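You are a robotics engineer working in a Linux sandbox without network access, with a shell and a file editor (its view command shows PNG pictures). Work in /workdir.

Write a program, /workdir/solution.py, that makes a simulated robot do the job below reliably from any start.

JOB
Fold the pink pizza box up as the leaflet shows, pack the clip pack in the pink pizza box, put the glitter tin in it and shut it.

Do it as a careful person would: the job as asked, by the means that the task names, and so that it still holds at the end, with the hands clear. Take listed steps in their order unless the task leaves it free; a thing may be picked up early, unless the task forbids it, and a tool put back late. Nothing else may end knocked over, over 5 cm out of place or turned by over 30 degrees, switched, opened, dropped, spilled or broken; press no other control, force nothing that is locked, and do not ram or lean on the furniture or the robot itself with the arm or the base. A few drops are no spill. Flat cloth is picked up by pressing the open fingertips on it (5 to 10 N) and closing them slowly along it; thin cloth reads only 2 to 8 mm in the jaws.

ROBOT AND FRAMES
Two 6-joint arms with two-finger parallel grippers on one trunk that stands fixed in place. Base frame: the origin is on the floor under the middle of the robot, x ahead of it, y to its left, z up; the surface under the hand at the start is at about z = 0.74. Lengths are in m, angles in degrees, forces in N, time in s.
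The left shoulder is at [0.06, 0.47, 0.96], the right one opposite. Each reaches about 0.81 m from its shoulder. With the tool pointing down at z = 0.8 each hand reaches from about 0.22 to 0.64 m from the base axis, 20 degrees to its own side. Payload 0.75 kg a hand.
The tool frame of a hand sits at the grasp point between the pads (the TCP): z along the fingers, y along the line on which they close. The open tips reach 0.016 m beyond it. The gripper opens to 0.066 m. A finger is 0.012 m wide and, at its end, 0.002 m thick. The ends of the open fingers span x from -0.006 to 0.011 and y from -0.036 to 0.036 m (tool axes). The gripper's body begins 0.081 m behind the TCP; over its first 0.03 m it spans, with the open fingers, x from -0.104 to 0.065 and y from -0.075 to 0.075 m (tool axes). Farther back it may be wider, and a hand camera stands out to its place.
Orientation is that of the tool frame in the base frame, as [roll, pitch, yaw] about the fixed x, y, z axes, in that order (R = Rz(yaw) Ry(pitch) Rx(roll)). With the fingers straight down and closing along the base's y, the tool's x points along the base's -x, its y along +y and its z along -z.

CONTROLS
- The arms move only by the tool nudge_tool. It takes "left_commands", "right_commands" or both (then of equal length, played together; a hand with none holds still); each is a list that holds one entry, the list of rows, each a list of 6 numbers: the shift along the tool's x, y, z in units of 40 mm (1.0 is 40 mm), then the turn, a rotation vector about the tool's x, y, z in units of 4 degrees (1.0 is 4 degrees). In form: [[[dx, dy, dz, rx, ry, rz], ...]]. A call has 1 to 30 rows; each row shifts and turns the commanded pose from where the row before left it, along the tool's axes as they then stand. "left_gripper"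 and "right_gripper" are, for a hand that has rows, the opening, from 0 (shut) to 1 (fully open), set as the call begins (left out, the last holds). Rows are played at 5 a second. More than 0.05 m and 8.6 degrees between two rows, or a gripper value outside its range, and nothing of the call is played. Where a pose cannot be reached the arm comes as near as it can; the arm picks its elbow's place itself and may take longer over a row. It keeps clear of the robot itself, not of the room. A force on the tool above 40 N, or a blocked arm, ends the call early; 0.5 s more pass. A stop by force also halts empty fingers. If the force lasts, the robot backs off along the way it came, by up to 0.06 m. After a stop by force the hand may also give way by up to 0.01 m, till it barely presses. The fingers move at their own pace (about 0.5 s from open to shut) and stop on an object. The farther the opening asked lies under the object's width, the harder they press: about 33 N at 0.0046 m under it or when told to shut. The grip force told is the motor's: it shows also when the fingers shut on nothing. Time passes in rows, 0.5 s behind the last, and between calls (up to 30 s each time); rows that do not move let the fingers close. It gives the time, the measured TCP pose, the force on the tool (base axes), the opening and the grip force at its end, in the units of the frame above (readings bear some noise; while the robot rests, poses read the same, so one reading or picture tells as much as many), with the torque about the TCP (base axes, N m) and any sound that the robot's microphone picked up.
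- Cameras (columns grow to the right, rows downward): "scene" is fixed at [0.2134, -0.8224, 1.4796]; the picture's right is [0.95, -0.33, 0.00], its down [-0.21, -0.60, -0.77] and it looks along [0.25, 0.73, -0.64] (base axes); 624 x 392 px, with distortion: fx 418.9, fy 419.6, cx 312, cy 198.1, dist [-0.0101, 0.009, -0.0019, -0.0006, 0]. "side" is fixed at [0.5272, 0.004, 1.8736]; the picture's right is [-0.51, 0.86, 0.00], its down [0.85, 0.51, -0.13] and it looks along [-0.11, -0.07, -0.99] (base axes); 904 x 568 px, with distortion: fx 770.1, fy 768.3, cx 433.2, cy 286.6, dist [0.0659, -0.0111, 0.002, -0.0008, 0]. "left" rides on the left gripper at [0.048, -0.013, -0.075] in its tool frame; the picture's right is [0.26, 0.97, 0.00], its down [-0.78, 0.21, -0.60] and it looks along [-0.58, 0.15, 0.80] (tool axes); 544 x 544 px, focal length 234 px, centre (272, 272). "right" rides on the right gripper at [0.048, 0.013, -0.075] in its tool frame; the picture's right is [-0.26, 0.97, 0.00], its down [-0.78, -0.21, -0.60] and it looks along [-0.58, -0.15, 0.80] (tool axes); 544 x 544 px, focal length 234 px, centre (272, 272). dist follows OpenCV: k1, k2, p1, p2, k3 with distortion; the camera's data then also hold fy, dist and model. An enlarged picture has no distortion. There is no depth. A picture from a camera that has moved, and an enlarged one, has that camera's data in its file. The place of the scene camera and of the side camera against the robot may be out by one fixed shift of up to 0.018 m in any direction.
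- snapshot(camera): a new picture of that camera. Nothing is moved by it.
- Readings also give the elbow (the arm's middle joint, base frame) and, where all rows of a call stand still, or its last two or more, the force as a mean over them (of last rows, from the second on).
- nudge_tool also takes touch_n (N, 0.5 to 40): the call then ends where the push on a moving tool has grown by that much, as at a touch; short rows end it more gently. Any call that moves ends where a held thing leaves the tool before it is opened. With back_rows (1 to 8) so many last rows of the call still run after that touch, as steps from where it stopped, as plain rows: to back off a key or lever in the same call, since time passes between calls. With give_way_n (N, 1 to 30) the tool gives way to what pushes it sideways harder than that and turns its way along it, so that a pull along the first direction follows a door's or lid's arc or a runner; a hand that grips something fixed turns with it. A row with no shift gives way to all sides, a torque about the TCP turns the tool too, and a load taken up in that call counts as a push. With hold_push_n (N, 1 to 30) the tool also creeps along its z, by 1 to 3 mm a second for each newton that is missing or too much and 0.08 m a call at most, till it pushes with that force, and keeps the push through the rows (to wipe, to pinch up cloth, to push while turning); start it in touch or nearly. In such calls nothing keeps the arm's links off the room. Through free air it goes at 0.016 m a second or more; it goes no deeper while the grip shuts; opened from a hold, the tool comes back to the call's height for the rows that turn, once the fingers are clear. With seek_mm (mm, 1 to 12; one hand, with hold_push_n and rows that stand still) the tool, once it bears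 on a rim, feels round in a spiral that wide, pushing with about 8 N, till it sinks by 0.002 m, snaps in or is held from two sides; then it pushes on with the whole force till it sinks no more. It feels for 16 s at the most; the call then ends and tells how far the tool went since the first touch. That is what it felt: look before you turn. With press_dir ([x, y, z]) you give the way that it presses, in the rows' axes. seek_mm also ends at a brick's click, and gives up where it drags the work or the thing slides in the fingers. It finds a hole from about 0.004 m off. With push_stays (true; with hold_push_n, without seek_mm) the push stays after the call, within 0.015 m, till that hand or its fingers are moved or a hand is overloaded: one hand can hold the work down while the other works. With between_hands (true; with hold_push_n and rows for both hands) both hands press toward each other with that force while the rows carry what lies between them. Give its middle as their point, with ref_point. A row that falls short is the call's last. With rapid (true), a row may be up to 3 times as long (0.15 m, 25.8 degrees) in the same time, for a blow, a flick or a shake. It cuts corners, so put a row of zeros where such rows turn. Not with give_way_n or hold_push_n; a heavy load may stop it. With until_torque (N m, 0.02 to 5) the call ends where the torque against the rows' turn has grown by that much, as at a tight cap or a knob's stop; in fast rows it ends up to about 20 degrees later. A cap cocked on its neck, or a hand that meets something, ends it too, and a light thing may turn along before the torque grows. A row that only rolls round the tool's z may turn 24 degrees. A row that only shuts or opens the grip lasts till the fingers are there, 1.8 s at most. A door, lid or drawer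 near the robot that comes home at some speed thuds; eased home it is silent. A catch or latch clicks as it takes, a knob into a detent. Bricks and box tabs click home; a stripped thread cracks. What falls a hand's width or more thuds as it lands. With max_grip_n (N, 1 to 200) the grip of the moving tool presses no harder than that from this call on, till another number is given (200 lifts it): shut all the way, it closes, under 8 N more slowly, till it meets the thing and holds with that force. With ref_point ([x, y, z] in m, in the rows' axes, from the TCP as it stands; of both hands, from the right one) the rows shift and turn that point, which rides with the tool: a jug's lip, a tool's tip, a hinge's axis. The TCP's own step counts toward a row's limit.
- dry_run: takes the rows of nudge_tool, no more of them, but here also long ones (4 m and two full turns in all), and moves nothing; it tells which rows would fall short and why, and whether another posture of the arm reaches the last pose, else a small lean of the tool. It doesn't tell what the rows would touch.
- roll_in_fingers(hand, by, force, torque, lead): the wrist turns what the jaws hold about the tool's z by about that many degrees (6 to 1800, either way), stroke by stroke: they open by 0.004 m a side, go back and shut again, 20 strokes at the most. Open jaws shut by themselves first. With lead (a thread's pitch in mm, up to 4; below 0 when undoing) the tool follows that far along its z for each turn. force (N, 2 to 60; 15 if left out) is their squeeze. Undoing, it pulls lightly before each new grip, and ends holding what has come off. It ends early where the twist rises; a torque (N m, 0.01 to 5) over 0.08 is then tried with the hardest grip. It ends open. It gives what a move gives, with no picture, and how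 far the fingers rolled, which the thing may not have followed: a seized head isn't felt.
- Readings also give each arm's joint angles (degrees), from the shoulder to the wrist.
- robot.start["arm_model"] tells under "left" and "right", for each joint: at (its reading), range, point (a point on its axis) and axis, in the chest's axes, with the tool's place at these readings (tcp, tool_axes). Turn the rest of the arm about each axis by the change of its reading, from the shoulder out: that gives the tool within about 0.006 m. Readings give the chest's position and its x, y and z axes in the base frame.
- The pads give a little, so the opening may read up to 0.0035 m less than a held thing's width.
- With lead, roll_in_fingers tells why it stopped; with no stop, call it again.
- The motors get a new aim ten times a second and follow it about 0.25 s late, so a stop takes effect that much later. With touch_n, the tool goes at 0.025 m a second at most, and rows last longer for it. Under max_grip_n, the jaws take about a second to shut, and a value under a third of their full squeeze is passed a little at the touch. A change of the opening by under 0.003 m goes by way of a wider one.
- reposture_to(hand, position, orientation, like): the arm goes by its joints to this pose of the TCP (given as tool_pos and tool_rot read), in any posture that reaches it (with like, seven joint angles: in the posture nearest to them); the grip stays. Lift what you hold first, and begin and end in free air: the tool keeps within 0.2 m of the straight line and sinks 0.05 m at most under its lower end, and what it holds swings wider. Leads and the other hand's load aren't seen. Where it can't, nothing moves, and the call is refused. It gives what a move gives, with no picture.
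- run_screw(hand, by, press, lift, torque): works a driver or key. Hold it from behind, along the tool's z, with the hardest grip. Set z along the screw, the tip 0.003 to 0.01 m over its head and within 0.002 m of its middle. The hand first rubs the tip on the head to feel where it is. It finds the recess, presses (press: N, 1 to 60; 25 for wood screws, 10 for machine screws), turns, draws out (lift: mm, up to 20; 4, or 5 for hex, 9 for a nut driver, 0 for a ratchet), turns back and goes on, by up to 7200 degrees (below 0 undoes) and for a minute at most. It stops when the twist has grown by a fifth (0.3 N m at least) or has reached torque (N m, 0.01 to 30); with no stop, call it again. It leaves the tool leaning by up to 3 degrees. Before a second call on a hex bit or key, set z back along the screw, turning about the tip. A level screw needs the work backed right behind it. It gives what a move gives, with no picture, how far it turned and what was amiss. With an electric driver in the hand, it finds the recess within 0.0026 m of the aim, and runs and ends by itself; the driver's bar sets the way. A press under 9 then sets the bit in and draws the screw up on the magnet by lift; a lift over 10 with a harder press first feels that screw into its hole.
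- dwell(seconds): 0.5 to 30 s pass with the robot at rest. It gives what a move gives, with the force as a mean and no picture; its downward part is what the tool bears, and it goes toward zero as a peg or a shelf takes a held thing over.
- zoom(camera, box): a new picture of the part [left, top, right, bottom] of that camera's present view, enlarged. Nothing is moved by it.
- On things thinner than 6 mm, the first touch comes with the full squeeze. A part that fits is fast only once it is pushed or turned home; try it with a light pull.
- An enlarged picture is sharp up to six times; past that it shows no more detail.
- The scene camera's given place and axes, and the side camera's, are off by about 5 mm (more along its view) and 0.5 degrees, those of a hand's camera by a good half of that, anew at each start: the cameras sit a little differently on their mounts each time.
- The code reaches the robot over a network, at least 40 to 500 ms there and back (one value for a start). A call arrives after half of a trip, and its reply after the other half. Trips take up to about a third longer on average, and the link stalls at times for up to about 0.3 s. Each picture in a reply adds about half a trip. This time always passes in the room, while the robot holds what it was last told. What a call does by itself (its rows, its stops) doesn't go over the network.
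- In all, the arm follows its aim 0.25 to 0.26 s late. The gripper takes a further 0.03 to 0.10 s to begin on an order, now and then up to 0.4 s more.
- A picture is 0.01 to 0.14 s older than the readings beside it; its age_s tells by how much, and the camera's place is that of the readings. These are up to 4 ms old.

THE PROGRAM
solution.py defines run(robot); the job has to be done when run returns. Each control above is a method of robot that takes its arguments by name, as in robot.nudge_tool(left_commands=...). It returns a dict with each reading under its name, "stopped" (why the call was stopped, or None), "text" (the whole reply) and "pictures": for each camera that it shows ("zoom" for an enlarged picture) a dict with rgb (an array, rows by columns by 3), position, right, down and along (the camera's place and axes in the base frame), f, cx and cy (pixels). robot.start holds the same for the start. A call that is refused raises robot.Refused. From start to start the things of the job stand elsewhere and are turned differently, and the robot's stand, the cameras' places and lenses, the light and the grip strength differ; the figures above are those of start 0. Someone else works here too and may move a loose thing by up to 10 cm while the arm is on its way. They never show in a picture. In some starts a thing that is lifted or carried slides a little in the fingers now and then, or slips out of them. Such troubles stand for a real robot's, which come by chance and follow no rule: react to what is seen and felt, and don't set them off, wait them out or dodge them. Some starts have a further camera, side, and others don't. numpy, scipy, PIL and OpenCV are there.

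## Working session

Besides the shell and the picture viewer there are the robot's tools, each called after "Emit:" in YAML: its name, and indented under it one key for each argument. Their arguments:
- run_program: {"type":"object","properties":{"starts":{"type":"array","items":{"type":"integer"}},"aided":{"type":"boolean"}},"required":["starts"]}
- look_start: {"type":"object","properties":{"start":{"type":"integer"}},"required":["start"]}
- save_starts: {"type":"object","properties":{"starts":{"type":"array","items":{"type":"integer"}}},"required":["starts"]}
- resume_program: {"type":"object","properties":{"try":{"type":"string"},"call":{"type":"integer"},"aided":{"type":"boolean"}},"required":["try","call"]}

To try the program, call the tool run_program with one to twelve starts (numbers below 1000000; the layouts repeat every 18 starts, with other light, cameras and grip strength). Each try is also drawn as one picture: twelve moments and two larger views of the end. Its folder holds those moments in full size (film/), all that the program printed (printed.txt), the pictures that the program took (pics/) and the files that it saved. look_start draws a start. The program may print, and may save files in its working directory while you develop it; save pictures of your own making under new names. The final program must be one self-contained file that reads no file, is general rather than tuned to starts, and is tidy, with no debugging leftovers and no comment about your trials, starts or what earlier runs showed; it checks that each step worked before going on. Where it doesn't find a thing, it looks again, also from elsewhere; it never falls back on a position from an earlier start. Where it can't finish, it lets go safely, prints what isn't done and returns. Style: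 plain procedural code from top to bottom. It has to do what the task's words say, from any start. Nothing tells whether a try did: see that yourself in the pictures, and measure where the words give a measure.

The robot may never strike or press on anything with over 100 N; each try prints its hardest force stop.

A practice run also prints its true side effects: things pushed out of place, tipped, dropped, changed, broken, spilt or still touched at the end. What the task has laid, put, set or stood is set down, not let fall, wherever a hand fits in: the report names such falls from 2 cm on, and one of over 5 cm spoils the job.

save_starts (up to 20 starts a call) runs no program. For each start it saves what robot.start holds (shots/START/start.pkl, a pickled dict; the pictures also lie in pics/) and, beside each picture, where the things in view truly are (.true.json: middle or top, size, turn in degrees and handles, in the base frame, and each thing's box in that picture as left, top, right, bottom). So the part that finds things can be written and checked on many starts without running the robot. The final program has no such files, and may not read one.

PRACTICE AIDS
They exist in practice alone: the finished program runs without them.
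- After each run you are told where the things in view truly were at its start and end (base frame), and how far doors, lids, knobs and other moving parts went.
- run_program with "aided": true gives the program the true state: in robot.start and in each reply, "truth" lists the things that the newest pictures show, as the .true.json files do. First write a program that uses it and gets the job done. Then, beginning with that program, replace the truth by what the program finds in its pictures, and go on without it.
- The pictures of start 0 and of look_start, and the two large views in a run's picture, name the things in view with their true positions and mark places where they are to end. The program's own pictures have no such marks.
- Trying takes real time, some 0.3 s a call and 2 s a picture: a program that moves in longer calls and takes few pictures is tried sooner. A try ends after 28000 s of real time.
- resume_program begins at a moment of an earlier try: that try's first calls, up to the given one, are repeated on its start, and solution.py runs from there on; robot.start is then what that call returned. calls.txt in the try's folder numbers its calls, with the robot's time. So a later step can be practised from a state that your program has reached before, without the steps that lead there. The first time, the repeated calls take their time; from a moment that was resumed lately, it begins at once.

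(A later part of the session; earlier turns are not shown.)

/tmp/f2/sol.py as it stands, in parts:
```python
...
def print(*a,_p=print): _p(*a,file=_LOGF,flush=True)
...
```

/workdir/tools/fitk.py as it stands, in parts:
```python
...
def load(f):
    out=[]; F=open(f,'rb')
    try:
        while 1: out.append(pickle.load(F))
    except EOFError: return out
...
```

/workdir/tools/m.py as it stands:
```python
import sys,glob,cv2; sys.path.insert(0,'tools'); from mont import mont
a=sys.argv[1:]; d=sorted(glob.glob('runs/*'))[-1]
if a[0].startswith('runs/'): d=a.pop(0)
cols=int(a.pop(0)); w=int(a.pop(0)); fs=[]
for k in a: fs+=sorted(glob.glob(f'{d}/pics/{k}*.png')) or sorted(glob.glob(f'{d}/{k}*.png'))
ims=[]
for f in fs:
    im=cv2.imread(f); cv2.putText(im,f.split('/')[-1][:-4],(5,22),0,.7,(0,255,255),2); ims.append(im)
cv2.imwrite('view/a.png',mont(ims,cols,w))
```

View /workdir/runs/028_start17/film.png

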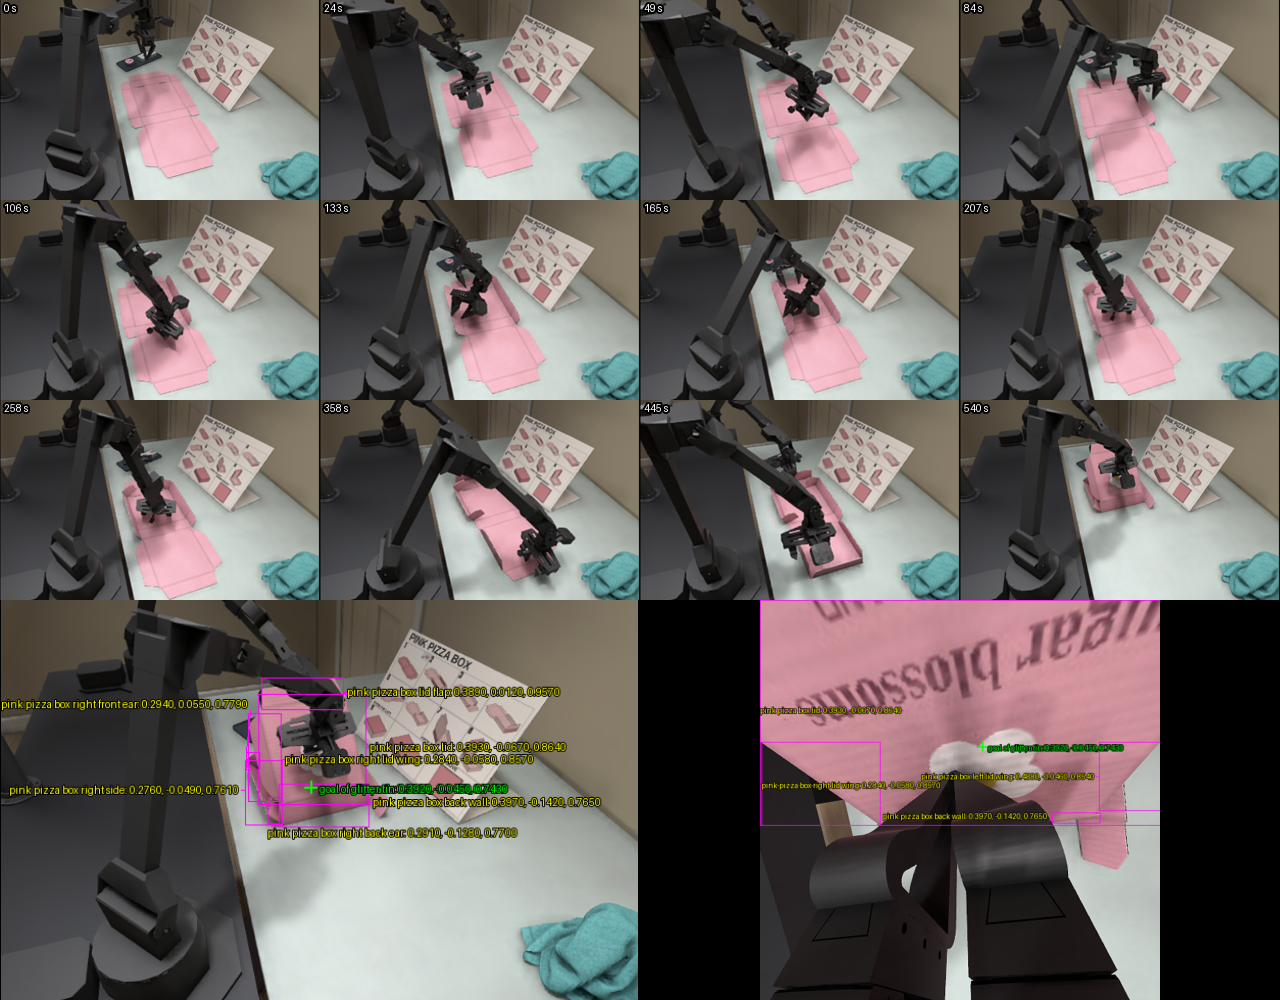

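```bash
cd /workdir; grep -v ' off \[' runs/028_start17/log.txt | cut -c1-200 | sed -n '1,135p'; ls runs/028_start17 runs/028_start17/pics runs/028_start17/film | head -200 | tr '\n' ' '
```

```text
CP begin 26
drag    t49  B366,-123,0 
CP place 36
easiest left 5 1.00
easiest right 0 1.00
SEEN    t55 r 97,-63,54 e-4,-4,-6 F-2,-3,0 w0.0  B366,-124,0 
grip56  t59 r 123,-60,2 e0,-0,-1 F3,1,26 w55.9  B366,-124,0 
a38 r33 w55 t62 r 115,-61,14 e-2,-1,-5 F2,2,23 w37.9 far=8.3 B366,-124,0 
ease    t62 r 113,-61,14 e3,-1,0 F4,2,5 w38.9  B366,-124,0 
open    t64 r 123,-61,14 e-2,-1,-1 F-6,-4,16 w65.9  B366,-124,-1 
SEEN    t65 r 129,-61,52 e1,-2,-2 F-3,-2,0 w66.0  B366,-124,-1 
grip58  t68 r 121,-60,2 e-0,0,-1 F4,3,24 w58.1  B366,-124,-1 
a56 r40 w54 t71 r 117,-62,19 e4,-2,-2 F12,6,16 w45.2 far=51 B363,-124,-1 
ease    t72 r 116,-62,19 e6,-2,1 F9,4,6 w44.9  B362,-125,-2 
open    t73 r 123,-63,17 e1,-3,-1 F-4,-4,15 w65.2 far=24 B361,-125,-2 
SEEN    t74 r 131,-58,52 e0,-2,-2 F-3,-2,1 w65.9  B361,-125,-2 
grip58  t79 r 116,-61,1 e-1,-1,-2 F3,2,26 w57.6  B361,-125,-2 
a76 r40 w50 t81 r 110,-60,18 e3,-0,-1 F10,5,20 w43.0 far=76 B361,-125,-2 
ease    t81 r 110,-60,19 e5,-0,1 F9,6,9 w42.4  B361,-125,-2 
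open    t83 r 117,-62,16 e-2,-2,-1 F-6,-4,17 w65.5 far=38 B360,-125,-2 
SEEN    t84 r 122,-61,52 e-0,-2,-2 F-3,-2,1 w66.2  B361,-125,-2 
grip58  t88 r 108,-62,1 e-3,-2,-2 F-2,-2,30 w57.4 far=39 B361,-125,-2 
a100 r40 w39 t89 r 92,-61,13 e-5,-1,-3 F-6,-4,29 w29.8 far=111 B361,-125,-2 
a122 r40 w22 t90 r 89,-61,9 e-1,-1,-2 F-1,-1,24 w13.8 far=131 B361,-125,-2 
a145 r40 w11 t92 r 91,-61,9 e6,-1,2 F6,4,23 w6.7 far=136 fbe=-1.5 ffe=-1.8 B361,-125,-2 
ease    t92 r 91,-61,9 e6,-1,2 F6,3,11 w8.3  B361,-125,-2 
open    t94 r 112,-62,17 e-1,-2,-1 F-7,-6,18 w65.6 far=72 B360,-125,-2 
SEEN    t95 r 115,-62,52 e-0,-2,-2 F-2,-2,1 w66.2  B361,-125,-2 
CP far_side 75
drag    t110  B387,-130,-1 
easiest left 5 1.00
easiest right 0 1.00
SEEN    t117 r -105,-64,56 e-3,-5,-4 F-2,-2,0 w0.0  B388,-131,-1 
grip56  t121 r -123,-62,2 e-0,-2,-1 F0,0,18 w54.0  B388,-131,-1 
a38 r33 w55 t124 r -115,-62,14 e0,-2,-4 F-1,-1,19 w37.9  B388,-131,-1 
ease    t125 r -115,-62,14 e-5,-2,-0 F-7,-5,14 w37.6  B388,-131,-1 
open    t126 r -128,-61,14 e-2,-1,-1 F-1,1,4 w64.8  B390,-130,-1 
SEEN    t127 r -130,-59,53 e-1,1,-1 F1,1,-2 w65.5  B390,-130,-1 
grip56  t131 r -123,-62,2 e-0,-2,-1 F1,1,16 w53.8  B390,-130,-1 
a38 r33 w55 t133 r -120,-62,17 e-5,-2,-1 F-6,-5,26 w46.8 near=37 B390,-130,-1 
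ease    t135 r -121,-62,17 e-7,-2,-0 F-9,-6,16 w46.3  B390,-130,-1 
open    t136 r -130,-60,15 e-4,-0,-1 F-2,-0,4 w64.9 near=15 B390,-130,-1 
SEEN    t137 r -129,-59,54 e-1,1,-0 F2,1,-1 w66.0  B390,-130,-1 
grip58  t141 r -120,-62,2 e0,-2,-1 F0,1,18 w54.7  B390,-130,-1 
a64 r40 w53 t142 r -116,-62,18 e-6,-2,-1 F-10,-6,30 w45.5 near=59 B390,-130,-1 
ease    t144 r -116,-62,18 e-8,-2,-0 F-9,-9,16 w43.8  B391,-130,0 
open    t146 r -125,-60,17 e-4,0,-1 F-1,0,4 w64.8 near=28 B391,-129,0 
SEEN    t147 r -126,-60,54 e-0,-0,-0 F2,2,-1 w65.6  B391,-130,0 
grip58  t151 r -116,-62,2 e0,-2,-2 F1,1,18 w53.1  B391,-130,0 
a82 r40 w48 t152 r -111,-62,17 e-8,-2,-1 F-8,-7,26 w38.4 near=77 B391,-129,0 
ease    t153 r -111,-62,17 e-10,-2,0 F-11,-9,18 w38.4 near=78 B391,-129,0 
open    t155 r -121,-59,17 e-4,1,-1 F-1,2,5 w65.2 near=38 B394,-128,0 
SEEN    t156 r -123,-60,54 e1,1,-0 F1,1,-1 w65.8  B394,-128,0 
grip58  t160 r -109,-62,2 e2,-2,-1 F1,-1,19 w53.7  B394,-128,0 
a100 r40 w39 t162 r -94,-62,12 e1,-2,-3 F-2,-1,22 w26.7 near=110 B394,-128,0 
a122 r40 w21 t163 r -91,-62,7 e-2,-2,-2 F-3,-3,23 w10.0 near=130 B394,-128,0 
a144 r40 w12 t164 r -94,-62,7 e-9,-2,1 F-12,-7,32 w2.4 near=135 nfe=-1.2 B394,-128,0 
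ease    t165 r -93,-62,6 e-10,-2,1 F-11,-8,20 w5.7 nbe=-1.2 B394,-128,0 
open    t166 r -113,-58,17 e-1,2,-1 F2,3,2 w65.7 near=72 top=1.1 B398,-126,1 
SEEN    t167 r -120,-60,53 e-0,1,-1 F2,2,-2 w65.8  B398,-126,1 
CP near_side 134
easiest right 4 1.00
easiest left 2 1.00
nfe     t185 l -87,89,32 e-5,-1,-1 F-2,4,1 w0.0 near=71 nfe=141 B396,-124,1 
seen    t186 l -85,122,88 e-1,-1,-2 F3,-6,-1 w0.0 near=65 nfe=73 B396,-124,1 
drag    t201  B364,-129,1 
easiest right 4 1.00
easiest left 30 0.73
ffe     t217 l 87,85,29 e0,-0,-1 F-4,6,1 w0.0 far=66 ffe=138 B364,-128,1 
seen    t218 l 91,122,88 e-0,1,-2 F4,-4,-1 w0.0 ffe=70 B364,-128,1 
CP front_ears 166
easiest right 7 -0.09
SEEN    t227 r 2,160,51 e-2,-5,-9 F-3,-5,1 w66.0  B360,-131,1 
grip54  t231 r -1,182,3 e-1,-0,-1 F3,6,27 w54.0  B360,-131,1 
a38 r32 w53 t234 r -2,178,18 e-2,2,-1 F1,4,28 w48.1 inner=29 top=9.4 B360,-131,1 
ease    t235 r -2,179,18 e-2,3,0 F0,2,7 w47.6 inner=27 B360,-132,1 
open    t236 r -2,187,15 e-2,0,-1 F-3,-5,15 w65.3 inner=9.4 top=0.2 B361,-135,1 
SEEN    t238 r -2,193,53 e-2,1,-3 F-3,-4,0 w65.5  B361,-135,1 
grip58  t242 r -1,179,3 e-1,-1,-1 F0,2,27 w59.7  B361,-134,1 
a48 r31 w55 t244 r -2,176,17 e-2,2,-2 F4,7,23 w47.4 inner=37 top=8.6 B360,-137,1 
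ease    t245 r -3,174,17 e-3,3,0 F1,2,8 w47.8  B360,-139,1 
open    t246 r -3,182,14 e-3,-1,-1 F-3,-5,14 w65.6 inner=14 top=0.3 B360,-142,2 
SEEN    t247 r 0,191,53 e-2,-0,-3 F-2,-5,1 w65.7  B360,-142,2 
easiest right 4 1.00
easiest left 0 1.00
CUT stopped in row 4 (left hand): the force on the tool passed its limit at 40 N (the readings are from after the stop); the commanded pose is now the measured one []
under   t258 l -1,222,5 e0,0,0 F0,-2,0 w0.0  B361,-141,1 
raised  t261 l 2,62,69 e2,-4,9 F-2,5,8 w0.0 ffe=128 front=102 inner=36 nfe=129 top=23 B362,-145,1 
seen    t263 l -3,196,97 e0,1,-2 F1,-2,-2 w0.0 far=65 ffe=71 front=50 inner=17 nfe=73 top=8.0 B362,-145,1 
CP front_up 197
easiest left 3 -0.07
over    t270 l 2,85,50 e2,-3,8 F-1,6,7 w45.4 ffe=146 front=107 inner=35 nfe=146 top=28 B362,-146,1 
down    t272 l 1,79,37 e1,-6,5 F1,3,7 w45.9 far=62 ffe=166 front=110 inner=34 near=62 nfe=166 top=65 B362,-147,1 
shut    t273 l -1,93,40 e-1,-10,10 F4,-4,1 w12.1 far=60 front=90 inner=13 near=60 top=134 B362,-153,1 
open    t274 l -3,97,38 e-3,-6,8 F2,-5,3 w24.6 ffe=159 front=78 inner=23 nfe=159 top=118 B362,-153,1 
seen    t280 l 0,110,109 e-1,-1,-1 F1,-1,-2 w23.9 ffe=91 front=58 inner=17 nfe=91 top=70 B362,-153,1 
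CP front_roll 207
easiest left 2 0.85
grasp   t285 l 2,105,26 e2,2,-4 F-4,9,13 w7.8 far=62 front=33 inner=7.4 top=63 B366,-192,1 
easiest right 0 1.00
fbe     t292 r 107,-80,27 e6,-6,1 F0,-4,2 w0.0 far=92 front=22 top=73 B356,-195,-3 
seen    t293 r 102,-63,90 e-1,-0,-0 F0,-1,-2 w0.0 far=72 front=14 B355,-203,-1 
glide   t297 front=25 top=61 B409,-116,2 
easiest right 0 1.00
nbe     t303 r -102,-75,26 e-1,-1,-1 F-2,-1,2 w0.0 near=58 nbe=162 B410,-111,1 
seen    t305 r -89,-122,89 e1,-0,-1 F1,1,-2 w0.0 nbe=84 B409,-112,1 
CP back_ears 224
easiest right 0 1.00
SEEN    t307 r -101,-269,55 e-3,0,-5 F2,1,-1 w0.0  B409,-112,1 
grip48  t311 r -117,-271,2 e-2,-1,-1 F-2,1,17 w44.0  B409,-113,1 
a38 r33 w47 t314 r -113,-271,15 e-6,-1,-0 F-10,-2,22 w38.9 nw=38 B409,-113,1 
ease    t315 r -112,-271,15 e-6,-1,-0 F-9,-3,13 w38.2  B410,-112,2 
open    t316 r -122,-271,15 e-1,-1,-0 F2,0,2 w65.8 nw=16 B413,-111,2 
SEEN    t317 r -131,-270,53 e-1,-0,-1 F2,2,-2 w66.1  B412,-112,2 
grip58  t321 r -110,-270,2 e-2,-0,-1 F-1,1,15 w55.0  B411,-112,2 
CUT stopped in row 6 (right hand): the force on the tool passed its limit at 40 N (the readings are from after the stop); the commanded pose is now the measured one []
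ease    t325 r -101,-270,15 e-3,-0,-4 F-8,-1,12 w35.3 nw=30 B416,-111,3 
open    t326 r -110,-270,16 e-1,0,-1 F-3,1,10 w64.5 front=26 B419,-109,4 
SEEN    t327 r -126,-268,49 e1,0,-5 F2,0,-1 w66.3  B419,-109,4 
grip58  t332 r -102,-269,1 e2,1,-2 F-5,-1,22 w58.5 nw=32 B418,-110,4 
a98 r40 w39 t334 r -85,-270,13 e4,0,-3 F-1,0,21 w30.0 nw=111 B418,-110,4 
a124 r40 w21 t334 r -82,-270,8 e0,0,-2 F-2,0,20 w13.7 nw=138 B417,-110,4 
a150 r40 w12 t336 r -82,-270,7 e-3,0,-1 F-6,-2,27 w8.6 nw=152 B417,-110,4 
ease    t336 r -82,-270,7 e-4,0,0 F-8,-1,21 w8.6  B417,-110,4 
CUT stopped in row 3 (right hand): the force on the tool passed its limit at 43 N (the readings are from after the stop); the commanded pose is now the measured one []
open    t338 r -93,-269,23 e0,0,0 F-2,-0,1 w55.7 nw=81 B421,-108,4 
SEEN    t339 r -113,-272,51 e-1,-1,-3 F2,0,-3 w54.3  B421,-108,4 
grip50  t343 r -77,-270,2 e1,-0,-1 F-1,-0,18 w44.4 nw=88 B420,-108,4 
a116 r40 w44 t346 r -71,-271,14 e-3,-1,-2 F-4,-1,19 w30.1 nw=128 B420,-108,4 
a143 r40 w27 t347 r -67,-271,9 e-5,-1,-2 F-6,-1,20 w13.5 nw=158 B420,-108,4 
a170 r40 w10 t348 r -66,-271,6 e-10,-1,1 F-13,-1,30 w7.5 nw=167 B420,-108,4 
ease    t349 r -65,-271,7 e-8,-1,0 F-11,-2,20 w7.0 top=60 B421,-108,4 
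CUT stopped in row 2 (right hand): the force on the tool passed its limit at 40 N (the readings are from after the stop); the commanded pose is now the measured one []
open    t350 r -66,-270,19 e0,0,0 F2,-0,8 w41.8 nw=109 B426,-106,5 
SEEN    t352 r -100,-270,52 e-2,-1,-2 F3,1,-1 w28.2 nw=92 B427,-106,5 
runs/028_start17: calls.txt cp_back_ears.pkl cp_back_up.pkl cp_begin.pkl cp_far_side.pkl cp_front_ears.pkl cp_front_roll.pkl cp_front_up.pkl cp_goods.pkl cp_near_side.pkl cp_place.pkl cp_shut.pkl cp_wings.pkl film film.png log.txt pics printed.txt servo.pkl snap005.pkl snap006.pkl snap009.pkl snap010.pkl snap013.pkl snap014.pkl snap017.pkl snap018.pkl snap021.pkl snap022.pkl snap025.pkl snap026.pkl snap035.pkl snap036.pkl snap041.pkl snap049.pkl snap057.pkl snap065.pkl snap075.pkl snap086.pkl snap087.pkl snap092.pkl snap100.pkl snap108.pkl snap116.pkl snap124.pkl snap134.pkl snap145.pkl snap156.pkl snap157.pkl snap166.pkl snap171.pkl snap179.pkl snap187.pkl snap192.pkl snap197.pkl snap207.pkl snap216.pkl snap219.pkl snap224.pkl snap226.pkl snap234.pkl snap242.pkl snap252.pkl snap262.pkl snap265.pkl snap273.pkl snap281.pkl snap291.pkl snap294.pkl snap297.pkl snap305.pkl snap313.pkl snap323.pkl snap333.pkl snap336.pkl snap346.pkl snap347.pkl snap353.pkl snap368.pkl snap369.pkl snap391.pkl snap392.pkl snap394.pkl snap395.pkl solution.py  runs/028_start17/film: 00_0s.png 01_24s.png 02_49s.png 03_84s.png 04_106s.png 05_133s.png 06_165s.png 07_207s.png 08_258s.png 09_358s.png 10_445s.png 11_540s.png  runs/028_start17/pics: 000_left.json 000_left.png 000_right.json 000_right.png 000_scene.json 000_scene.png 000_side.json 000_side.png 005_left.json 005_left.png 007_right.json 007_right.png 010_left.json 010_left.png 011_right.json 011_right.png 015_left.json 015_left.png 016_right.json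 016_right.png 020_left.json 020_left.png 021_right.json 021_right.png 025_left.json 025_left.png 026_right.json 026_right.png 030_left.json 030_left.png 031_right.json 031_right.png 042_left.json 042_left.png 043_right.json 043_right.png 050_right.json 050_right.png 059_right.json 059_right.png 069_right.json 069_right.png 079_right.json 079_right.png 091_right.json 091_right.png 104_left.json 104_left.png 105_right.json 105_right.png 111_right.json 111_right.png 121_right.json 121_right.png 130_right.json 130_right.png 139_right.json 139_right.png 148_right.json 148_right.png 160_right.json 160_right.png 173_left.json 173_left.png 185_left.json 185_left.png 186_right.json 186_right.png 197_left.json 197_left.png 202_right.json 202_right.png 211_right.json 211_right.png 220_right.json 220_right.png 225_right.json 225_right.png 231_left.json 231_left.png 242_left.json 242_left.png 252_right.json 252_right.png 255_right.json 255_right.png 261_right.json 261_right.png 263_right.json 263_right.png 271_right.json 271_right.png 280_right.json 280_right.png 291_right.json 291_right.png 301_right.json 301_right.png 
```

```bash
cd /workdir; python3 tools/m.py runs/028_start17 2 640 225_ 231_ 242_ 000_scene; python3 - <<'E'
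import json
t=json.load(open('/workdir/shots/17/pics/000_side.true.json'))
for x in t['things']: print({k:v for k,v in x.items() if k!='box'})
E
```

```text
{'name': 'pink pizza box', 'centre': [0.391, -0.077, 0.741], 'size': [0.203, 0.213, 0.003], 'yaw': 179.0, 'tilt': 0, 'foot_top_z': [0.74, 0.743]}
{'name': 'clip pack', 'centre': [0.44, 0.299, 0.754], 'size': [0.05, 0.11, 0.02], 'yaw': -63.0, 'tilt': 0, 'foot_top_z': [0.744, 0.764]}
{'name': 'pink pizza box inside', 'top': [0.391, -0.079, 0.743], 'size': [0.176, 0.176], 'yaw': 179.0}
{'name': 'glitter tin', 'centre': [0.325, 0.251, 0.754], 'size': [0.053, 0.053, 0.021], 'yaw': -77.0, 'tilt': 0, 'foot_top_z': [0.744, 0.765]}
{'name': 'pink pizza box right side', 'centre': [0.265, -0.076, 0.741], 'moves': 'turns', 'axis': [0.01, 1.0, 0.0], 'pivot': [0.289, -0.076, 0.741], 'now': 0.0, 'shut_open': [90.0, 0.0]}
{'name': 'pink pizza box front wall', 'centre': [0.392, 0.054, 0.741], 'moves': 'turns', 'axis': [1.0, -0.01, 0.0], 'pivot': [0.392, 0.03, 0.741], 'now': -0.0, 'shut_open': [90.0, 0.0]}
{'name': 'pink pizza box right front ear', 'centre': [0.266, 0.056, 0.741], 'handles': [[0.27, 0.079, 0.741]], 'moves': 'turns', 'axis': [1.0, -0.01, 0.0], 'pivot': [0.265, 0.027, 0.741], 'now': -0.0, 'shut_open': [90.0, 0.0]}
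{'name': 'pink pizza box back wall', 'centre': [0.39, -0.208, 0.741], 'moves': 'turns', 'axis': [-1.0, 0.01, 0.0], 'pivot': [0.39, -0.184, 0.741], 'now': -0.0, 'shut_open': [90.0, 0.0]}
{'name': 'pink pizza box wall top', 'centre': [0.392, 0.082, 0.741], 'moves': 'turns', 'axis': [1.0, -0.01, 0.0], 'pivot': [0.392, 0.079, 0.741], 'now': -0.0, 'shut_open': [90.0, 0.0]}
{'name': 'pink pizza box right back ear', 'centre': [0.264, -0.207, 0.741], 'handles': [[0.268, -0.228, 0.741]], 'moves': 'turns', 'axis': [-1.0, 0.01, 0.0], 'pivot': [0.263, -0.179, 0.741], 'now': 0.0, 'shut_open': [90.0, 0.0]}
{'name': 'pink pizza box left side', 'centre': [0.517, -0.078, 0.741], 'moves': 'turns', 'axis': [-0.01, -1.0, 0.0], 'pivot': [0.492, -0.078, 0.741], 'now': 0.0, 'shut_open': [90.0, 0.0]}
{'name': 'pink pizza box inner wall', 'centre': [0.392, 0.109, 0.741], 'handles': [[0.393, 0.126, 0.741]], 'moves': 'turns', 'axis': [1.0, -0.01, 0.0], 'pivot': [0.392, 0.085, 0.741], 'now': 0.0, 'shut_open': [90.0, 0.0]}
{'name': 'goods tray', 'centre': [0.39, 0.278, 0.745], 'size': [0.11, 0.26, 0.01], 'yaw': -67.0, 'tilt': 0, 'foot_top_z': [0.74, 0.75]}
{'name': 'pink pizza box left front ear', 'centre': [0.518, 0.054, 0.741], 'handles': [[0.508, 0.077, 0.741]], 'moves': 'turns', 'axis': [1.0, -0.01, 0.0], 'pivot': [0.518, 0.025, 0.741], 'now': -0.0, 'shut_open': [90.0, 0.0]}
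{'name': 'pink pizza box left back ear', 'centre': [0.516, -0.209, 0.741], 'handles': [[0.506, -0.23, 0.741]], 'moves': 'turns', 'axis': [-1.0, 0.01, 0.0], 'pivot': [0.517, -0.181, 0.741], 'now': 0.0, 'shut_open': [90.0, 0.0]}
{'name': 'pink pizza box lid', 'centre': [0.389, -0.334, 0.741], 'moves': 'turns', 'axis': [-1.0, 0.01, 0.0], 'pivot': [0.389, -0.233, 0.741], 'now': 0.0, 'shut_open': [90.0, 0.0]}
```

View /workdir/view/a.png

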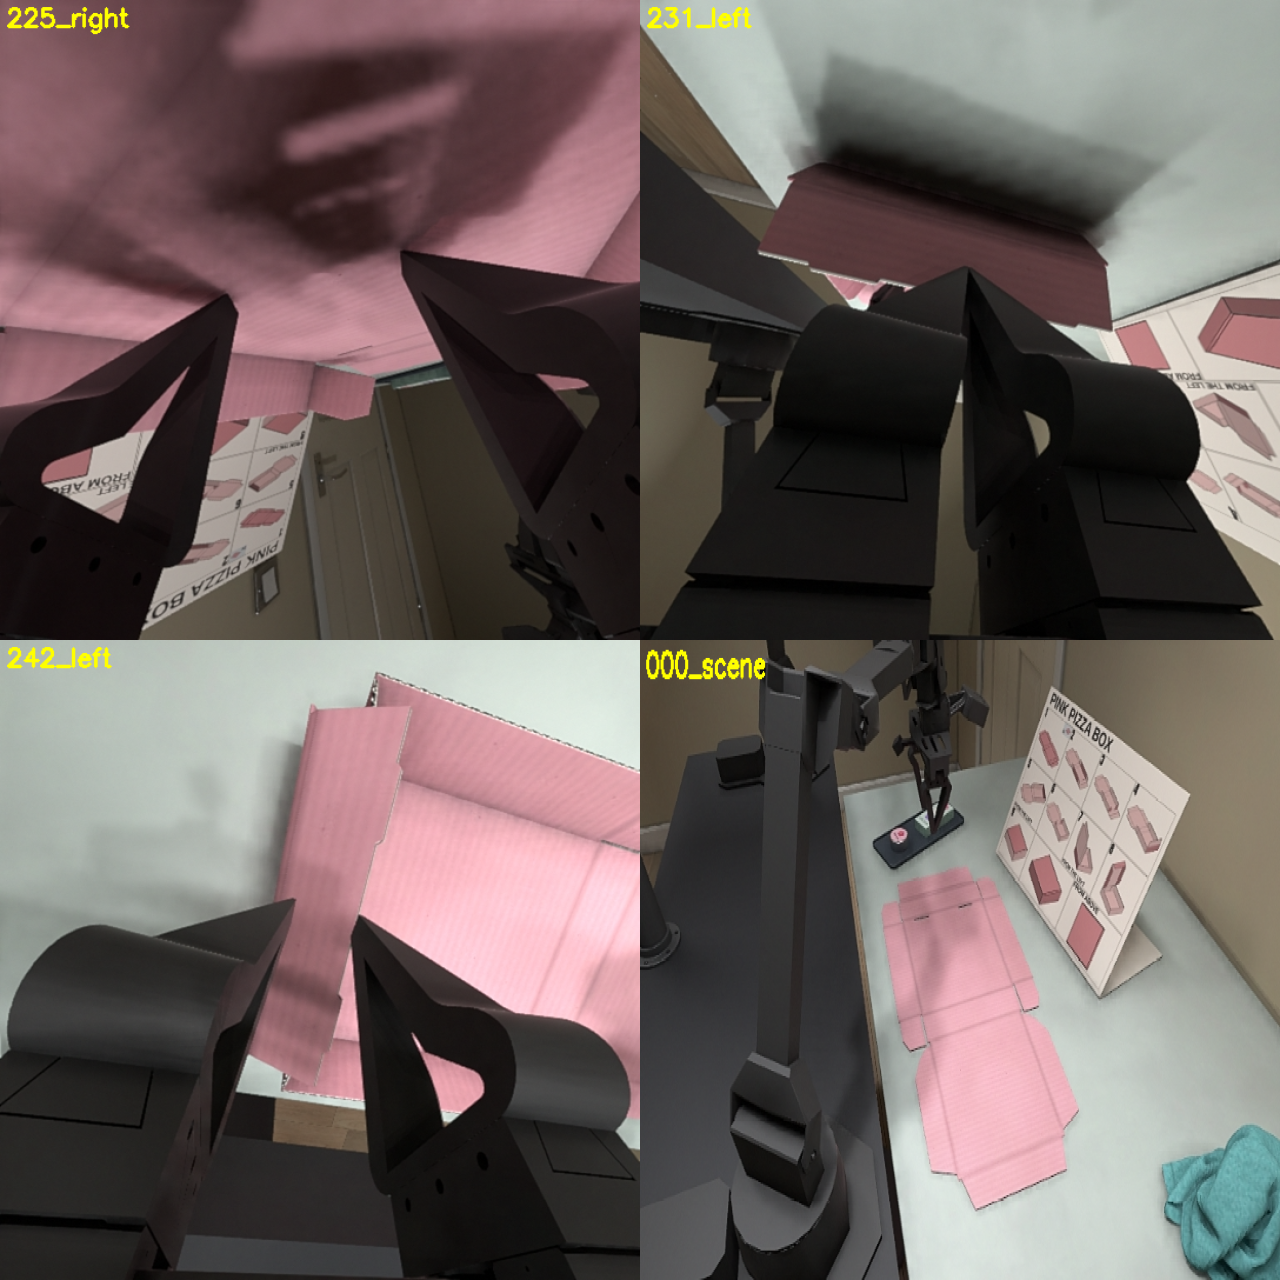

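```bash
cd /workdir; cat dev/s2.py dev/s3.py dev/s4.py dev/s5.py; cat tools/fake.py; cat tools/see.py; ls -la --time-style=full-iso runs/028_start17/cp_begin.pkl runs/028_start17/cp_shut.pkl runs/028_start15/cp_begin.pkl runs/028_start15/log.txt; cat runs/028_start17/printed.txt | tail -30 | cut -c1-300; head -5 runs/028_start17/calls.txt | cut -c1-200
```

```text
def place(): WORLD['robot'].r.put([.37,-.13,0],{'far':74,'near':74,'far front ear':68,'near front ear':68,'inner':14})
def front():
    pin('right',0,-40); say('pin','right')
    raise_front('left'); look('left'); say('seen','left')
    roll_front('left')
def run(robot): stages(robot,[begin,place,front])
def place(): WORLD['robot'].r.put([.37,-.13,0],{'far':74,'near':74})
def ears():
    pin('right',0,-40); say('pin','right')
    for s in('far','near'): fold_ear('left',s,1,130); look('left'); say('seen','left')
def run(robot): stages(robot,[begin,place,ears])
import os
FR={k:(90,44) for k in('front','top','inner')}; FR.update({'far':(90,74),'near':(90,74),'far front ear':(90,70),'near front ear':(90,70)})
def place():
    w=float(os.environ.get('WING',90))
    WORLD['robot'].r.put([.40,-.13,0],{**FR,'far back ear':87,'near back ear':87,'far wing':w,'near wing':w,'flap':float(os.environ.get('FLAP',94))},True)
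def back():
    grasp_front('left'); raise_back('right'); look(); say('seen')
    let_go('left',.03,.15); WORLD['robot'].r.m.body('base').mass+=.06; look(); backstop('left')
    shut_lid('right','left'); WORLD['robot'].dwell(seconds=2)
def run(robot): stages(robot,[begin,place,back])
FR={k:(90,44) for k in('front','top','inner')}; FR.update({'far':(90,74),'near':(90,74),'far front ear':(90,70),'near front ear':(90,70)})
def place(): WORLD['robot'].r.put([.40,-.13,0],FR,True)
def ears():
    grasp_front('left')
    for s in('far','near'): fold_ear('right',s,-1,165); look('left'); say('seen','left')
    crease('right','far wing',-270,87)
def run(robot): stages(robot,[begin,place,ears])
# kinematic stand-in: catches reach errors and typos before a real run
import sys,pickle,json,runpy,os,numpy as np
from scipy.spatial.transform import Rotation
n=int(sys.argv[1]) if len(sys.argv)>1 else 17
os.makedirs('/tmp/fake',exist_ok=True); os.chdir('/tmp/fake')
S={}; exec(compile(open('/workdir/solution.py').read(),'solution.py','exec'),S)
class R:
    fake=True
    class Refused(Exception): pass
    def __init__(s):
        s.start=pickle.load(open(f'/workdir/shots/{n}/start.pkl','rb'))
        s.start['truth']=json.load(open(f'/workdir/shots/{n}/pics/000_side.true.json'))['things']; s.w={'left':.066,'right':.066}; s.t=0; s.calls=0
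    def rep(s,**k):
        r=dict(s.start); r.update(stopped=None,text='',time=s.t); s.calls+=1
        for h in S['HANDS']:
            q=k.get(h,S['ARM'][h]['aim']); p,M=S['chain'](h,q)[:2]
            r[h+'_tool_pos']=p-M@S['TIP']; r[h+'_tool_rot']=Rotation.from_matrix(M).as_euler('xyz',degrees=True); r[h+'_joint angles']=np.insert(np.degrees(q),2,0); r[h+'_gripper_width']=s.w[h]
        return r
    def reposture_to(s,hand,position,orientation,like): s.t+=1.5; return s.rep(**{hand:np.radians(np.delete(like,2))})
    def nudge_tool(s,**k):
        for h in S['HANDS']:
            if h+'_commands' in k:
                a=np.array(k[h+'_commands'][0]); m=len(a); f=3 if k.get('rapid') else 1
                assert (np.linalg.norm(a[:,:3],axis=1)*.04).max()<.05*f and (np.linalg.norm(a[:,3:],axis=1)*4).max()<8.6*f,('row too long',h,np.abs(a).max(0))
            if h+'_gripper' in k: s.w[h]=k[h+'_gripper']*.066+(.01 if k.get('max_grip_n',200)<200 else 0)
        f=sys._getframe()
        while f and f.f_code.co_name!='stroke': f=f.f_back
        if f and k.get('max_grip_n',200)<200: s.w[f.f_locals['hand']]=f.f_locals['steps'][f.f_locals.get('done',0)][2]
        s.t+=m*.2+.7; return s.rep()
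    def dwell(s,seconds): s.t+=seconds; return s.rep()
    def snapshot(s,camera): return {'pictures':{camera:s.start['pictures'][camera]}}
    def zoom(s,camera,box): return {'pictures':{'zoom':s.start['pictures'][camera]}}
from scipy.spatial import cKDTree
import cv2,traceback
def grid(x,y,z,d=12):
    g=np.stack(np.meshgrid(*[np.linspace(a,b,int(abs(b-a)/d)+2) for a,b in(x,y,z)]),-1).reshape(-1,3); return g*[1,1,-1]/1000
BODY=np.vstack([grid((-30,25),(-76,76),(88,117)),grid((25,62),(-28,28),(88,112)),grid((-125,-45),(-27,27),(110,155)),grid((-45,32),(-32,32),(117,216))])
def fing(w):
    return np.array([(x,s*y,-b) for b in range(25,90,8) for x in(max(-31,-5-.384*b),0,min(24,5+.22*b)) for y in(w*500+.1*b,w*500+min(26,2+.41*b)) for s in(1,-1)])/1000
PP={}
for k,v in S['PANELS'].items():
    P=np.array(v[3],np.float32); g=np.stack(np.meshgrid(*[np.linspace(a,b,int((b-a)/7)+2) for a,b in zip(P.min(0),P.max(0))]),-1).reshape(-1,2)
    g=np.array([q for q in g if cv2.pointPolygonTest(P,tuple(map(float,q)),True)>-.1]); PP[k]=np.c_[g,np.full(len(g),1.5)]
WARN={}
def check(qs,ws):
    F=S['frames'](S['BOX']['pose'],S['BOX']['angles']); T=cKDTree(np.vstack([PP[k]@F[k][0].T+F[k][1] for k in PP]))
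    where='>'.join('%s:%d'%(f.name,f.lineno) if i==0 else f.name for i,f in enumerate([f for f in traceback.extract_stack() if f.filename=='solution.py' and f.name not in('run','stages','move','follow')][::-1]))
    def warn(k,d,lim):
        if d<lim: WARN[(where,k)]=min(d,WARN.get((where,k),9))
    for i in range(max(map(len,qs.values()))):
        C={}
        for h in S['HANDS']:
            p,M=S['true_pose'](h,qs[h][min(i,len(qs[h])-1)] if h in qs else S['ARM'][h]['aim']); B=BODY@M.T+p; C[h]=np.vstack([B,fing(ws[h])@M.T+p])
            if h in qs:
                warn(h+' table',B[:,2].min()-.74,.028); warn(h+' card',T.query(B)[0].min(),.012)
                warn(h+' robot',np.maximum(C[h][:,0]-.156,C[h][:,2]-.90).min(),.01)
                warn(h+' leaflet',((.53+(C[h][:,2]-.74)*.7-C[h][:,0])*.82).min(),.0)
        warn('hands',cKDTree(C['left']).query(C['right'])[0].min(),.03)
_play,_jump=S['play'],S['jump']
def play(paths,grip=None,*a,**k): check(paths,{**r.w,**(grip or {})}); return _play(paths,grip,*a,**k)
def jump(h,q): check({h:np.linspace(S['ARM'][h]['aim'],q,15)},r.w); return _jump(h,q)
S['play'],S['jump']=play,jump
import atexit; atexit.register(lambda:[print('  %s %s %.0f'%(k[0],k[1],v*1000)) for k,v in WARN.items()])
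r=R(); S['run'](r); print('fake ok t=%.0f calls=%d'%(r.t,r.calls))
# see.py t0 t1 n [azimuth elevation scale u v]  -> view/a.png
import sys,pickle,numpy as np,mujoco,cv2,os
O=os.environ.get('OUT','/tmp/fake'); m=mujoco.MjModel.from_binary_path(O+'/m.mjb'); d=mujoco.MjData(m); film=pickle.load(open(O+'/film.pkl','rb'))
a=[float(x) for x in sys.argv[1:]]; a+=[0,1,8,180,0,1.5,0,100][len(a):]; az,el=np.radians(a[3:5]); sc=a[5]; T=np.array([f[0] for f in film]); ims=[]
eye=np.array([np.cos(az)*np.cos(el),np.sin(az)*np.cos(el),np.sin(el)]); rt=np.cross([0,0,1],eye); rt/=np.linalg.norm(rt); dn=np.cross(rt,eye); W,H=320,250
for t in np.linspace(a[0],a[1],int(a[2])):
    d.qpos[:]=film[np.abs(T-t).argmin()][1]; mujoco.mj_kinematics(m,d); c=np.r_[d.qpos[:2]+np.array(a[6:8])/1000,.74]
    im=np.full((H,W,3),255,np.uint8); zb=np.full((H,W),-1e9,np.float32); yy,xx=np.mgrid[:H,:W]
    for g in range(1,m.ngeom):
        i=m.geom_dataid[g]; V=m.mesh_vert[m.mesh_vertadr[i]:][:m.mesh_vertnum[i]]@d.geom_xmat[g].reshape(3,3).T+d.geom_xpos[g]-c; name=m.body(m.geom_bodyid[g]).name
        col=np.array((90,90,90) if name[:4]=='left' else (160,110,60) if name[:5]=='right' else (90,200,120) if 'ear ' in name+' ' and ' ' in name and 'wing' not in name else (200,180,255) if name not in('inner','flap') and 'wing' not in name else (90,170,250))
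        P=np.c_[V@rt*1000*sc+W/2,V@dn*1000*sc+H*(.9 if a[4]<10 else .62),V@eye]
        for f in m.mesh_face[m.mesh_faceadr[i]:][:m.mesh_facenum[i]]:
            A=np.c_[P[f,:2],np.ones(3)]
            if abs(np.linalg.det(A))<1e-3: continue
            k=np.zeros((H,W),np.uint8); cv2.fillConvexPoly(k,np.round(P[f,:2]*4).astype(np.int32),1,shift=2); w=np.linalg.solve(A,P[f,2]); z=(w[0]*xx+w[1]*yy+w[2]).clip(P[f,2].min(),P[f,2].max()); ok=(k>0)&(z>zb)
            N=np.cross(V[f[1]]-V[f[0]],V[f[2]]-V[f[0]]); N/=np.linalg.norm(N); im[ok]=col*(.6+.4*abs(N@[.35,.5,.79])); zb[ok]=z[ok]
    im[(np.abs(cv2.Laplacian(zb.clip(-1,1),-1))>.006)]//=2
    cv2.putText(im,'%.1f'%t,(2,14),0,.5,(0,0,0)); im[-1]=im[:,-1]=0; ims.append(im)
ims+=[ims[0]*0]*(-len(ims)%4); cv2.imwrite('/workdir/view/a.png',np.vstack([np.hstack(ims[i:i+4]) for i in range(0,len(ims),4)]))
-rw-r--r-- 1 agent agent 6682 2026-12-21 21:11:29.625850934 +0000 runs/028_start15/cp_begin.pkl
-rw-r--r-- 1 agent agent 3513 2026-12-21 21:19:08.600488886 +0000 runs/028_start15/log.txt
-rw-r--r-- 1 agent agent 6626 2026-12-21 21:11:14.220694637 +0000 runs/028_start17/cp_begin.pkl
-rw-r--r-- 1 agent agent 6894 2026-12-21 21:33:54.876221418 +0000 runs/028_start17/cp_shut.pkl
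1 1.4 s reposture_to
2 2.9 s reposture_to
3 4.0 s reposture_to
4 4.9 s reposture_to
5 5.0 s snapshot
```

```bash
cd /workdir; grep -v ' off \[' runs/028_start17/log.txt | cut -c1-180 | sed -n '136,260p'
```

```text
easiest right 0 1.00
SEEN    t355 r -3,-358,55 e-5,1,-5 F-2,-0,0 w28.2  B426,-106,5 
grip48  t359 r -2,-376,2 e-2,0,-2 F-1,-0,29 w46.9  B426,-106,5 
a39 r33 w47 t362 r -2,-376,14 e-2,-5,-2 F1,-4,23 w38.2 flap=35 B426,-106,5 
ease    t363 r -2,-376,14 e-2,-8,0 F-5,-4,17 w38.2  B426,-106,5 
open    t364 r -2,-390,14 e-2,-7,-0 F-0,-3,6 w64.9 flap=14 B427,-105,5 
SEEN    t366 r 0,-387,53 e0,-1,-1 F0,1,-2 w66.2  B426,-105,5 
grip58  t370 r -1,-370,2 e-1,0,-2 F-2,-1,30 w56.2  B426,-105,5 
a72 r40 w49 t372 r -1,-366,18 e-1,-8,-1 F-1,-5,26 w40.7 flap=66 front=28 B426,-105,5 
ease    t372 r -1,-368,17 e-1,-11,0 F-5,-6,16 w40.4 flap=64 B426,-105,5 
open    t374 r -1,-380,17 e-1,-9,0 F1,-3,5 w65.0 flap=32 B426,-105,5 
SEEN    t375 r -0,-377,53 e0,-2,-1 F0,0,-2 w66.2  B427,-105,5 
grip58  t379 r -1,-362,2 e-1,3,-2 F-1,0,30 w51.8 flap=39 B426,-105,5 
a101 r40 w38 t381 r -1,-346,12 e-1,3,-2 F0,-0,23 w24.8 flap=115 B426,-105,5 
a126 r40 w21 t383 r -1,-343,8 e-1,-1,-1 F0,-2,29 w11.0 flap=146 B426,-105,5 
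a151 r40 w12 t385 r -1,-343,7 e-1,-4,1 F-3,-4,28 w8.3 flap=150 B426,-105,5 
ease    t386 r -1,-343,7 e-1,-3,1 F-2,-1,15 w9.1  B426,-105,5 
open    t387 r -1,-369,17 e-1,-3,-0 F2,-0,3 w65.1 flap=85 B427,-105,5 
SEEN    t388 r 1,-371,54 e-0,-1,-0 F1,0,-2 w66.0  B427,-105,5 
glide   t391 front=23 top=64 B359,-123,0 
easiest right 2 0.85
SEEN    t394 r 92,-272,55 e-5,-2,-5 F-2,0,0 w66.0  B359,-123,0 
grip48  t398 r 113,-270,2 e-1,-0,-2 F3,1,25 w49.0 fw=1.2 top=62 B358,-123,0 
a38 r32 w47 t401 r 111,-270,14 e1,0,-2 F8,0,17 w38.5 fw=35 front=24 B357,-123,0 
ease    t402 r 105,-271,13 e-2,-1,-2 F3,0,3 w31.5 fw=13 B356,-123,-1 
open    t403 r 118,-270,14 e-3,0,-1 F-8,-0,18 w65.5  B354,-123,-1 
SEEN    t404 r 133,-266,54 e-0,1,-1 F-2,-0,1 w65.5  B354,-123,-1 
grip58  t408 r 108,-269,2 e-1,1,-2 F3,1,26 w59.0  B354,-123,-1 
a70 r40 w49 t411 r 100,-268,19 e2,2,-1 F8,0,18 w43.9 fw=70 B353,-123,-1 
ease    t412 r 99,-269,19 e3,1,0 F3,0,9 w43.4 fw=67 B352,-124,-2 
open    t413 r 109,-271,17 e-0,-1,-1 F-3,-1,12 w65.2 fw=34 B351,-124,-2 
SEEN    t415 r 118,-268,54 e-0,-0,-0 F-3,-1,1 w65.8 top=61 B351,-124,-2 
grip58  t418 r 100,-270,2 e-2,-0,-2 F0,1,29 w56.3 fw=37 front=25 B351,-124,-2 
a100 r40 w39 t420 r 83,-269,13 e-3,1,-3 F-1,-1,24 w27.7 fw=115 B351,-124,-2 
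a126 r40 w21 t422 r 79,-269,8 e-1,1,-2 F6,-0,18 w11.4 fw=149 B351,-124,-2 
a152 r40 w12 t422 r 79,-269,8 e3,1,1 F7,1,18 w8.8 fw=152 B351,-124,-2 
ease    t423 r 81,-269,12 e4,1,5 F4,-1,6 w5.2 fw=142 B351,-124,-2 
open    t425 r 101,-269,17 e-2,1,-1 F-6,-1,14 w65.2 fw=80 B350,-124,-2 
SEEN    t426 r 109,-270,55 e0,-0,-0 F-3,-1,2 w65.7  B350,-124,-2 
grip50  t430 r 76,-270,2 e-3,-0,-2 F1,0,23 w47.7 fw=87 B350,-124,-2 
a115 r40 w44 t432 r 66,-269,14 e-3,1,-3 F2,1,19 w31.8 fw=135 B350,-124,-2 
a142 r40 w27 t434 r 61,-269,9 e-1,1,-3 F8,1,16 w14.1 fw=163 B350,-124,-2 
a169 r40 w10 t435 r 59,-270,7 e4,0,1 F8,-1,20 w2.8 fw=172 B350,-124,-2 
ease    t436 r 58,-270,7 e3,0,2 F2,-1,7 w2.8  B350,-124,-2 
open    t437 r 82,-270,17 e-2,0,-1 F-4,-1,12 w65.4 fw=94 B349,-124,-2 
SEEN    t438 r 88,-270,55 e-0,-0,0 F-2,0,0 w66.2  B349,-124,-2 
glide   t441 front=17 top=70 B406,-120,1 
CP wings 336
easiest right 1 0.90
wing    t450 r -98,-321,26 e-1,1,-1 F-0,-0,4 w2.3 front=15 nw=91 top=71 B405,-120,1 
CUT stopped in row 16 (right hand): the held thing left the tool; the commanded pose is now the measured one []
up      t454 r -98,-30,199 e0,0,0 F2,2,0 w0.2 back=3.0 far=70 nw=88 top=73 B409,-117,2 
back    t457 r -95,-281,133 e1,-2,1 F0,-0,0 w0.2 flap=84 lid=7.4 B409,-117,2 
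seen    t460 r -102,-279,200 e1,-2,-0 F1,-1,-1 w30.0  B409,-117,2 
CP back_up 347
easiest left 14 0.83
take    t474 l 49,389,13 e-1,0,-1 F0,0,2 w48.3 front=30 inner=12 lid=8.7 top=60 B393,-90,1 
put     t481 l -40,9,23 e2,-6,16 F-1,2,15 w48.3 back=4.6 ffe=114 front=21 inner=30 near=65 nfe=112 top=130 B383,-131,4 
easiest left 21 0.70
take    t493 l -67,343,13 e-2,1,-1 F1,-0,3 w51.4 front=30 inner=17 nfe=91 top=71 B383,-131,4 
put     t499 l 41,34,12 e-1,-1,5 F-1,1,8 w51.0 ffe=60 front=26 top=69 B383,-131,4 
CP goods 367
easiest left 3 1.00
easiest right 0 1.00
lid     t516 r 2,-121,76 e2,-5,1 F-1,-3,0 w0.0 back=59 ffe=90 front=5.3 inner=29 lid=33 top=123 B385,-114,4 
lid     t517 r 1,-100,75 e1,-1,1 F0,-2,-1 w0.0 back=74 lid=35 nbe=93 B385,-114,4 
lid     t518 r 0,-92,72 e0,-1,-0 F1,-2,1 w0.0 back=82 lid=34 near=67 nbe=106 B385,-114,4 
lid     t519 r -0,-85,72 e-0,-1,-1 F1,-1,1 w0.0 back=88 lid=32 near=69 nbe=116 B385,-114,4 
lid     t520 r -1,-67,76 e-1,-2,-3 F0,-3,-1 w0.0 back=100 lid=26 near=75 nbe=131 nw=86 B385,-114,4 
lid     t521 r 5,-50,82 e5,-15,-5 F-3,-10,0 w0.0 back=106 front=6.9 near=79 nbe=153 nw=59 B385,-114,4 
CUT stopped in row 4 (left hand): the force on the tool passed its limit at 40 N (the readings are from after the stop); the commanded pose is now the measured one []
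lid     t523 r 17,-23,91 e0,0,0 F-0,0,2 w0.0 back=108 ffe=97 front=15 lid=33 near=76 nbe=157 nfe=98 nw=29 B392,-110,7 
lid     t525 r 10,20,94 e10,-16,-3 F-3,-8,4 w0.0 ffe=95 flap=103 front=28 inner=22 lid=35 nfe=95 nw=24 top=102 B385,-77,4 
guide   t529 l 19,86,117 e19,-5,45 F-4,11,1 w0.0 back=116 ffe=90 flap=-34.9 inner=17 lid=13 near=71 nbe=166 nfe=91 nw=36 B382,-52,5 
in      t530 r 14,40,97 e14,-2,25 F-11,-14,30 w0.0 back=124 far=64 lid=4.1 near=64 nw=48 B389,-50,4 
CUT stopped in row 5 (right hand): the force on the tool passed its limit at 40 N (the readings are from after the stop); the commanded pose is now the measured one []
press   t533 r 19,44,77 e0,0,0 F-10,-15,35 w0.1 back=130 flap=-17.4 lid=7.3 near=50 nbe=163 nw=52 top=71 B397,-47,4 
free    t536 r -4,54,118 e-4,0,-2 F1,1,-2 w0.0 back=115 flap=-3.4 lid=22 near=52 nbe=156 nw=55 B392,-43,3 
seen    t536  B392,-43,3 
end     t536  B392,-43,3 
CP shut 395
```

```bash
cd /workdir; ls -lat --time-style=full-iso runs/028_start17/cp_* runs/028_start15/cp_* | awk '{print $7,$9}' | tac | cut -c1-8,19-
```

```text
21:11:14 runs/028_start17/cp_begin.pkl
21:11:29 runs/028_start15/cp_begin.pkl
21:11:40 runs/028_start17/cp_place.pkl
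21:12:03 runs/028_start15/cp_place.pkl
21:13:36 runs/028_start17/cp_far_side.pkl
21:13:57 runs/028_start15/cp_far_side.pkl
21:16:24 runs/028_start15/cp_near_side.pkl
21:16:26 runs/028_start17/cp_near_side.pkl
21:18:17 runs/028_start17/cp_front_ears.pkl
21:18:35 runs/028_start15/cp_front_ears.pkl
21:20:02 runs/028_start17/cp_front_up.pkl
21:20:33 runs/028_start17/cp_front_roll.pkl
21:21:37 runs/028_start17/cp_back_ears.pkl
21:28:27 runs/028_start17/cp_wings.pkl
21:29:22 runs/028_start17/cp_back_up.pkl
21:31:19 runs/028_start17/cp_goods.pkl
21:33:54 runs/028_start17/cp_shut.pkl
```

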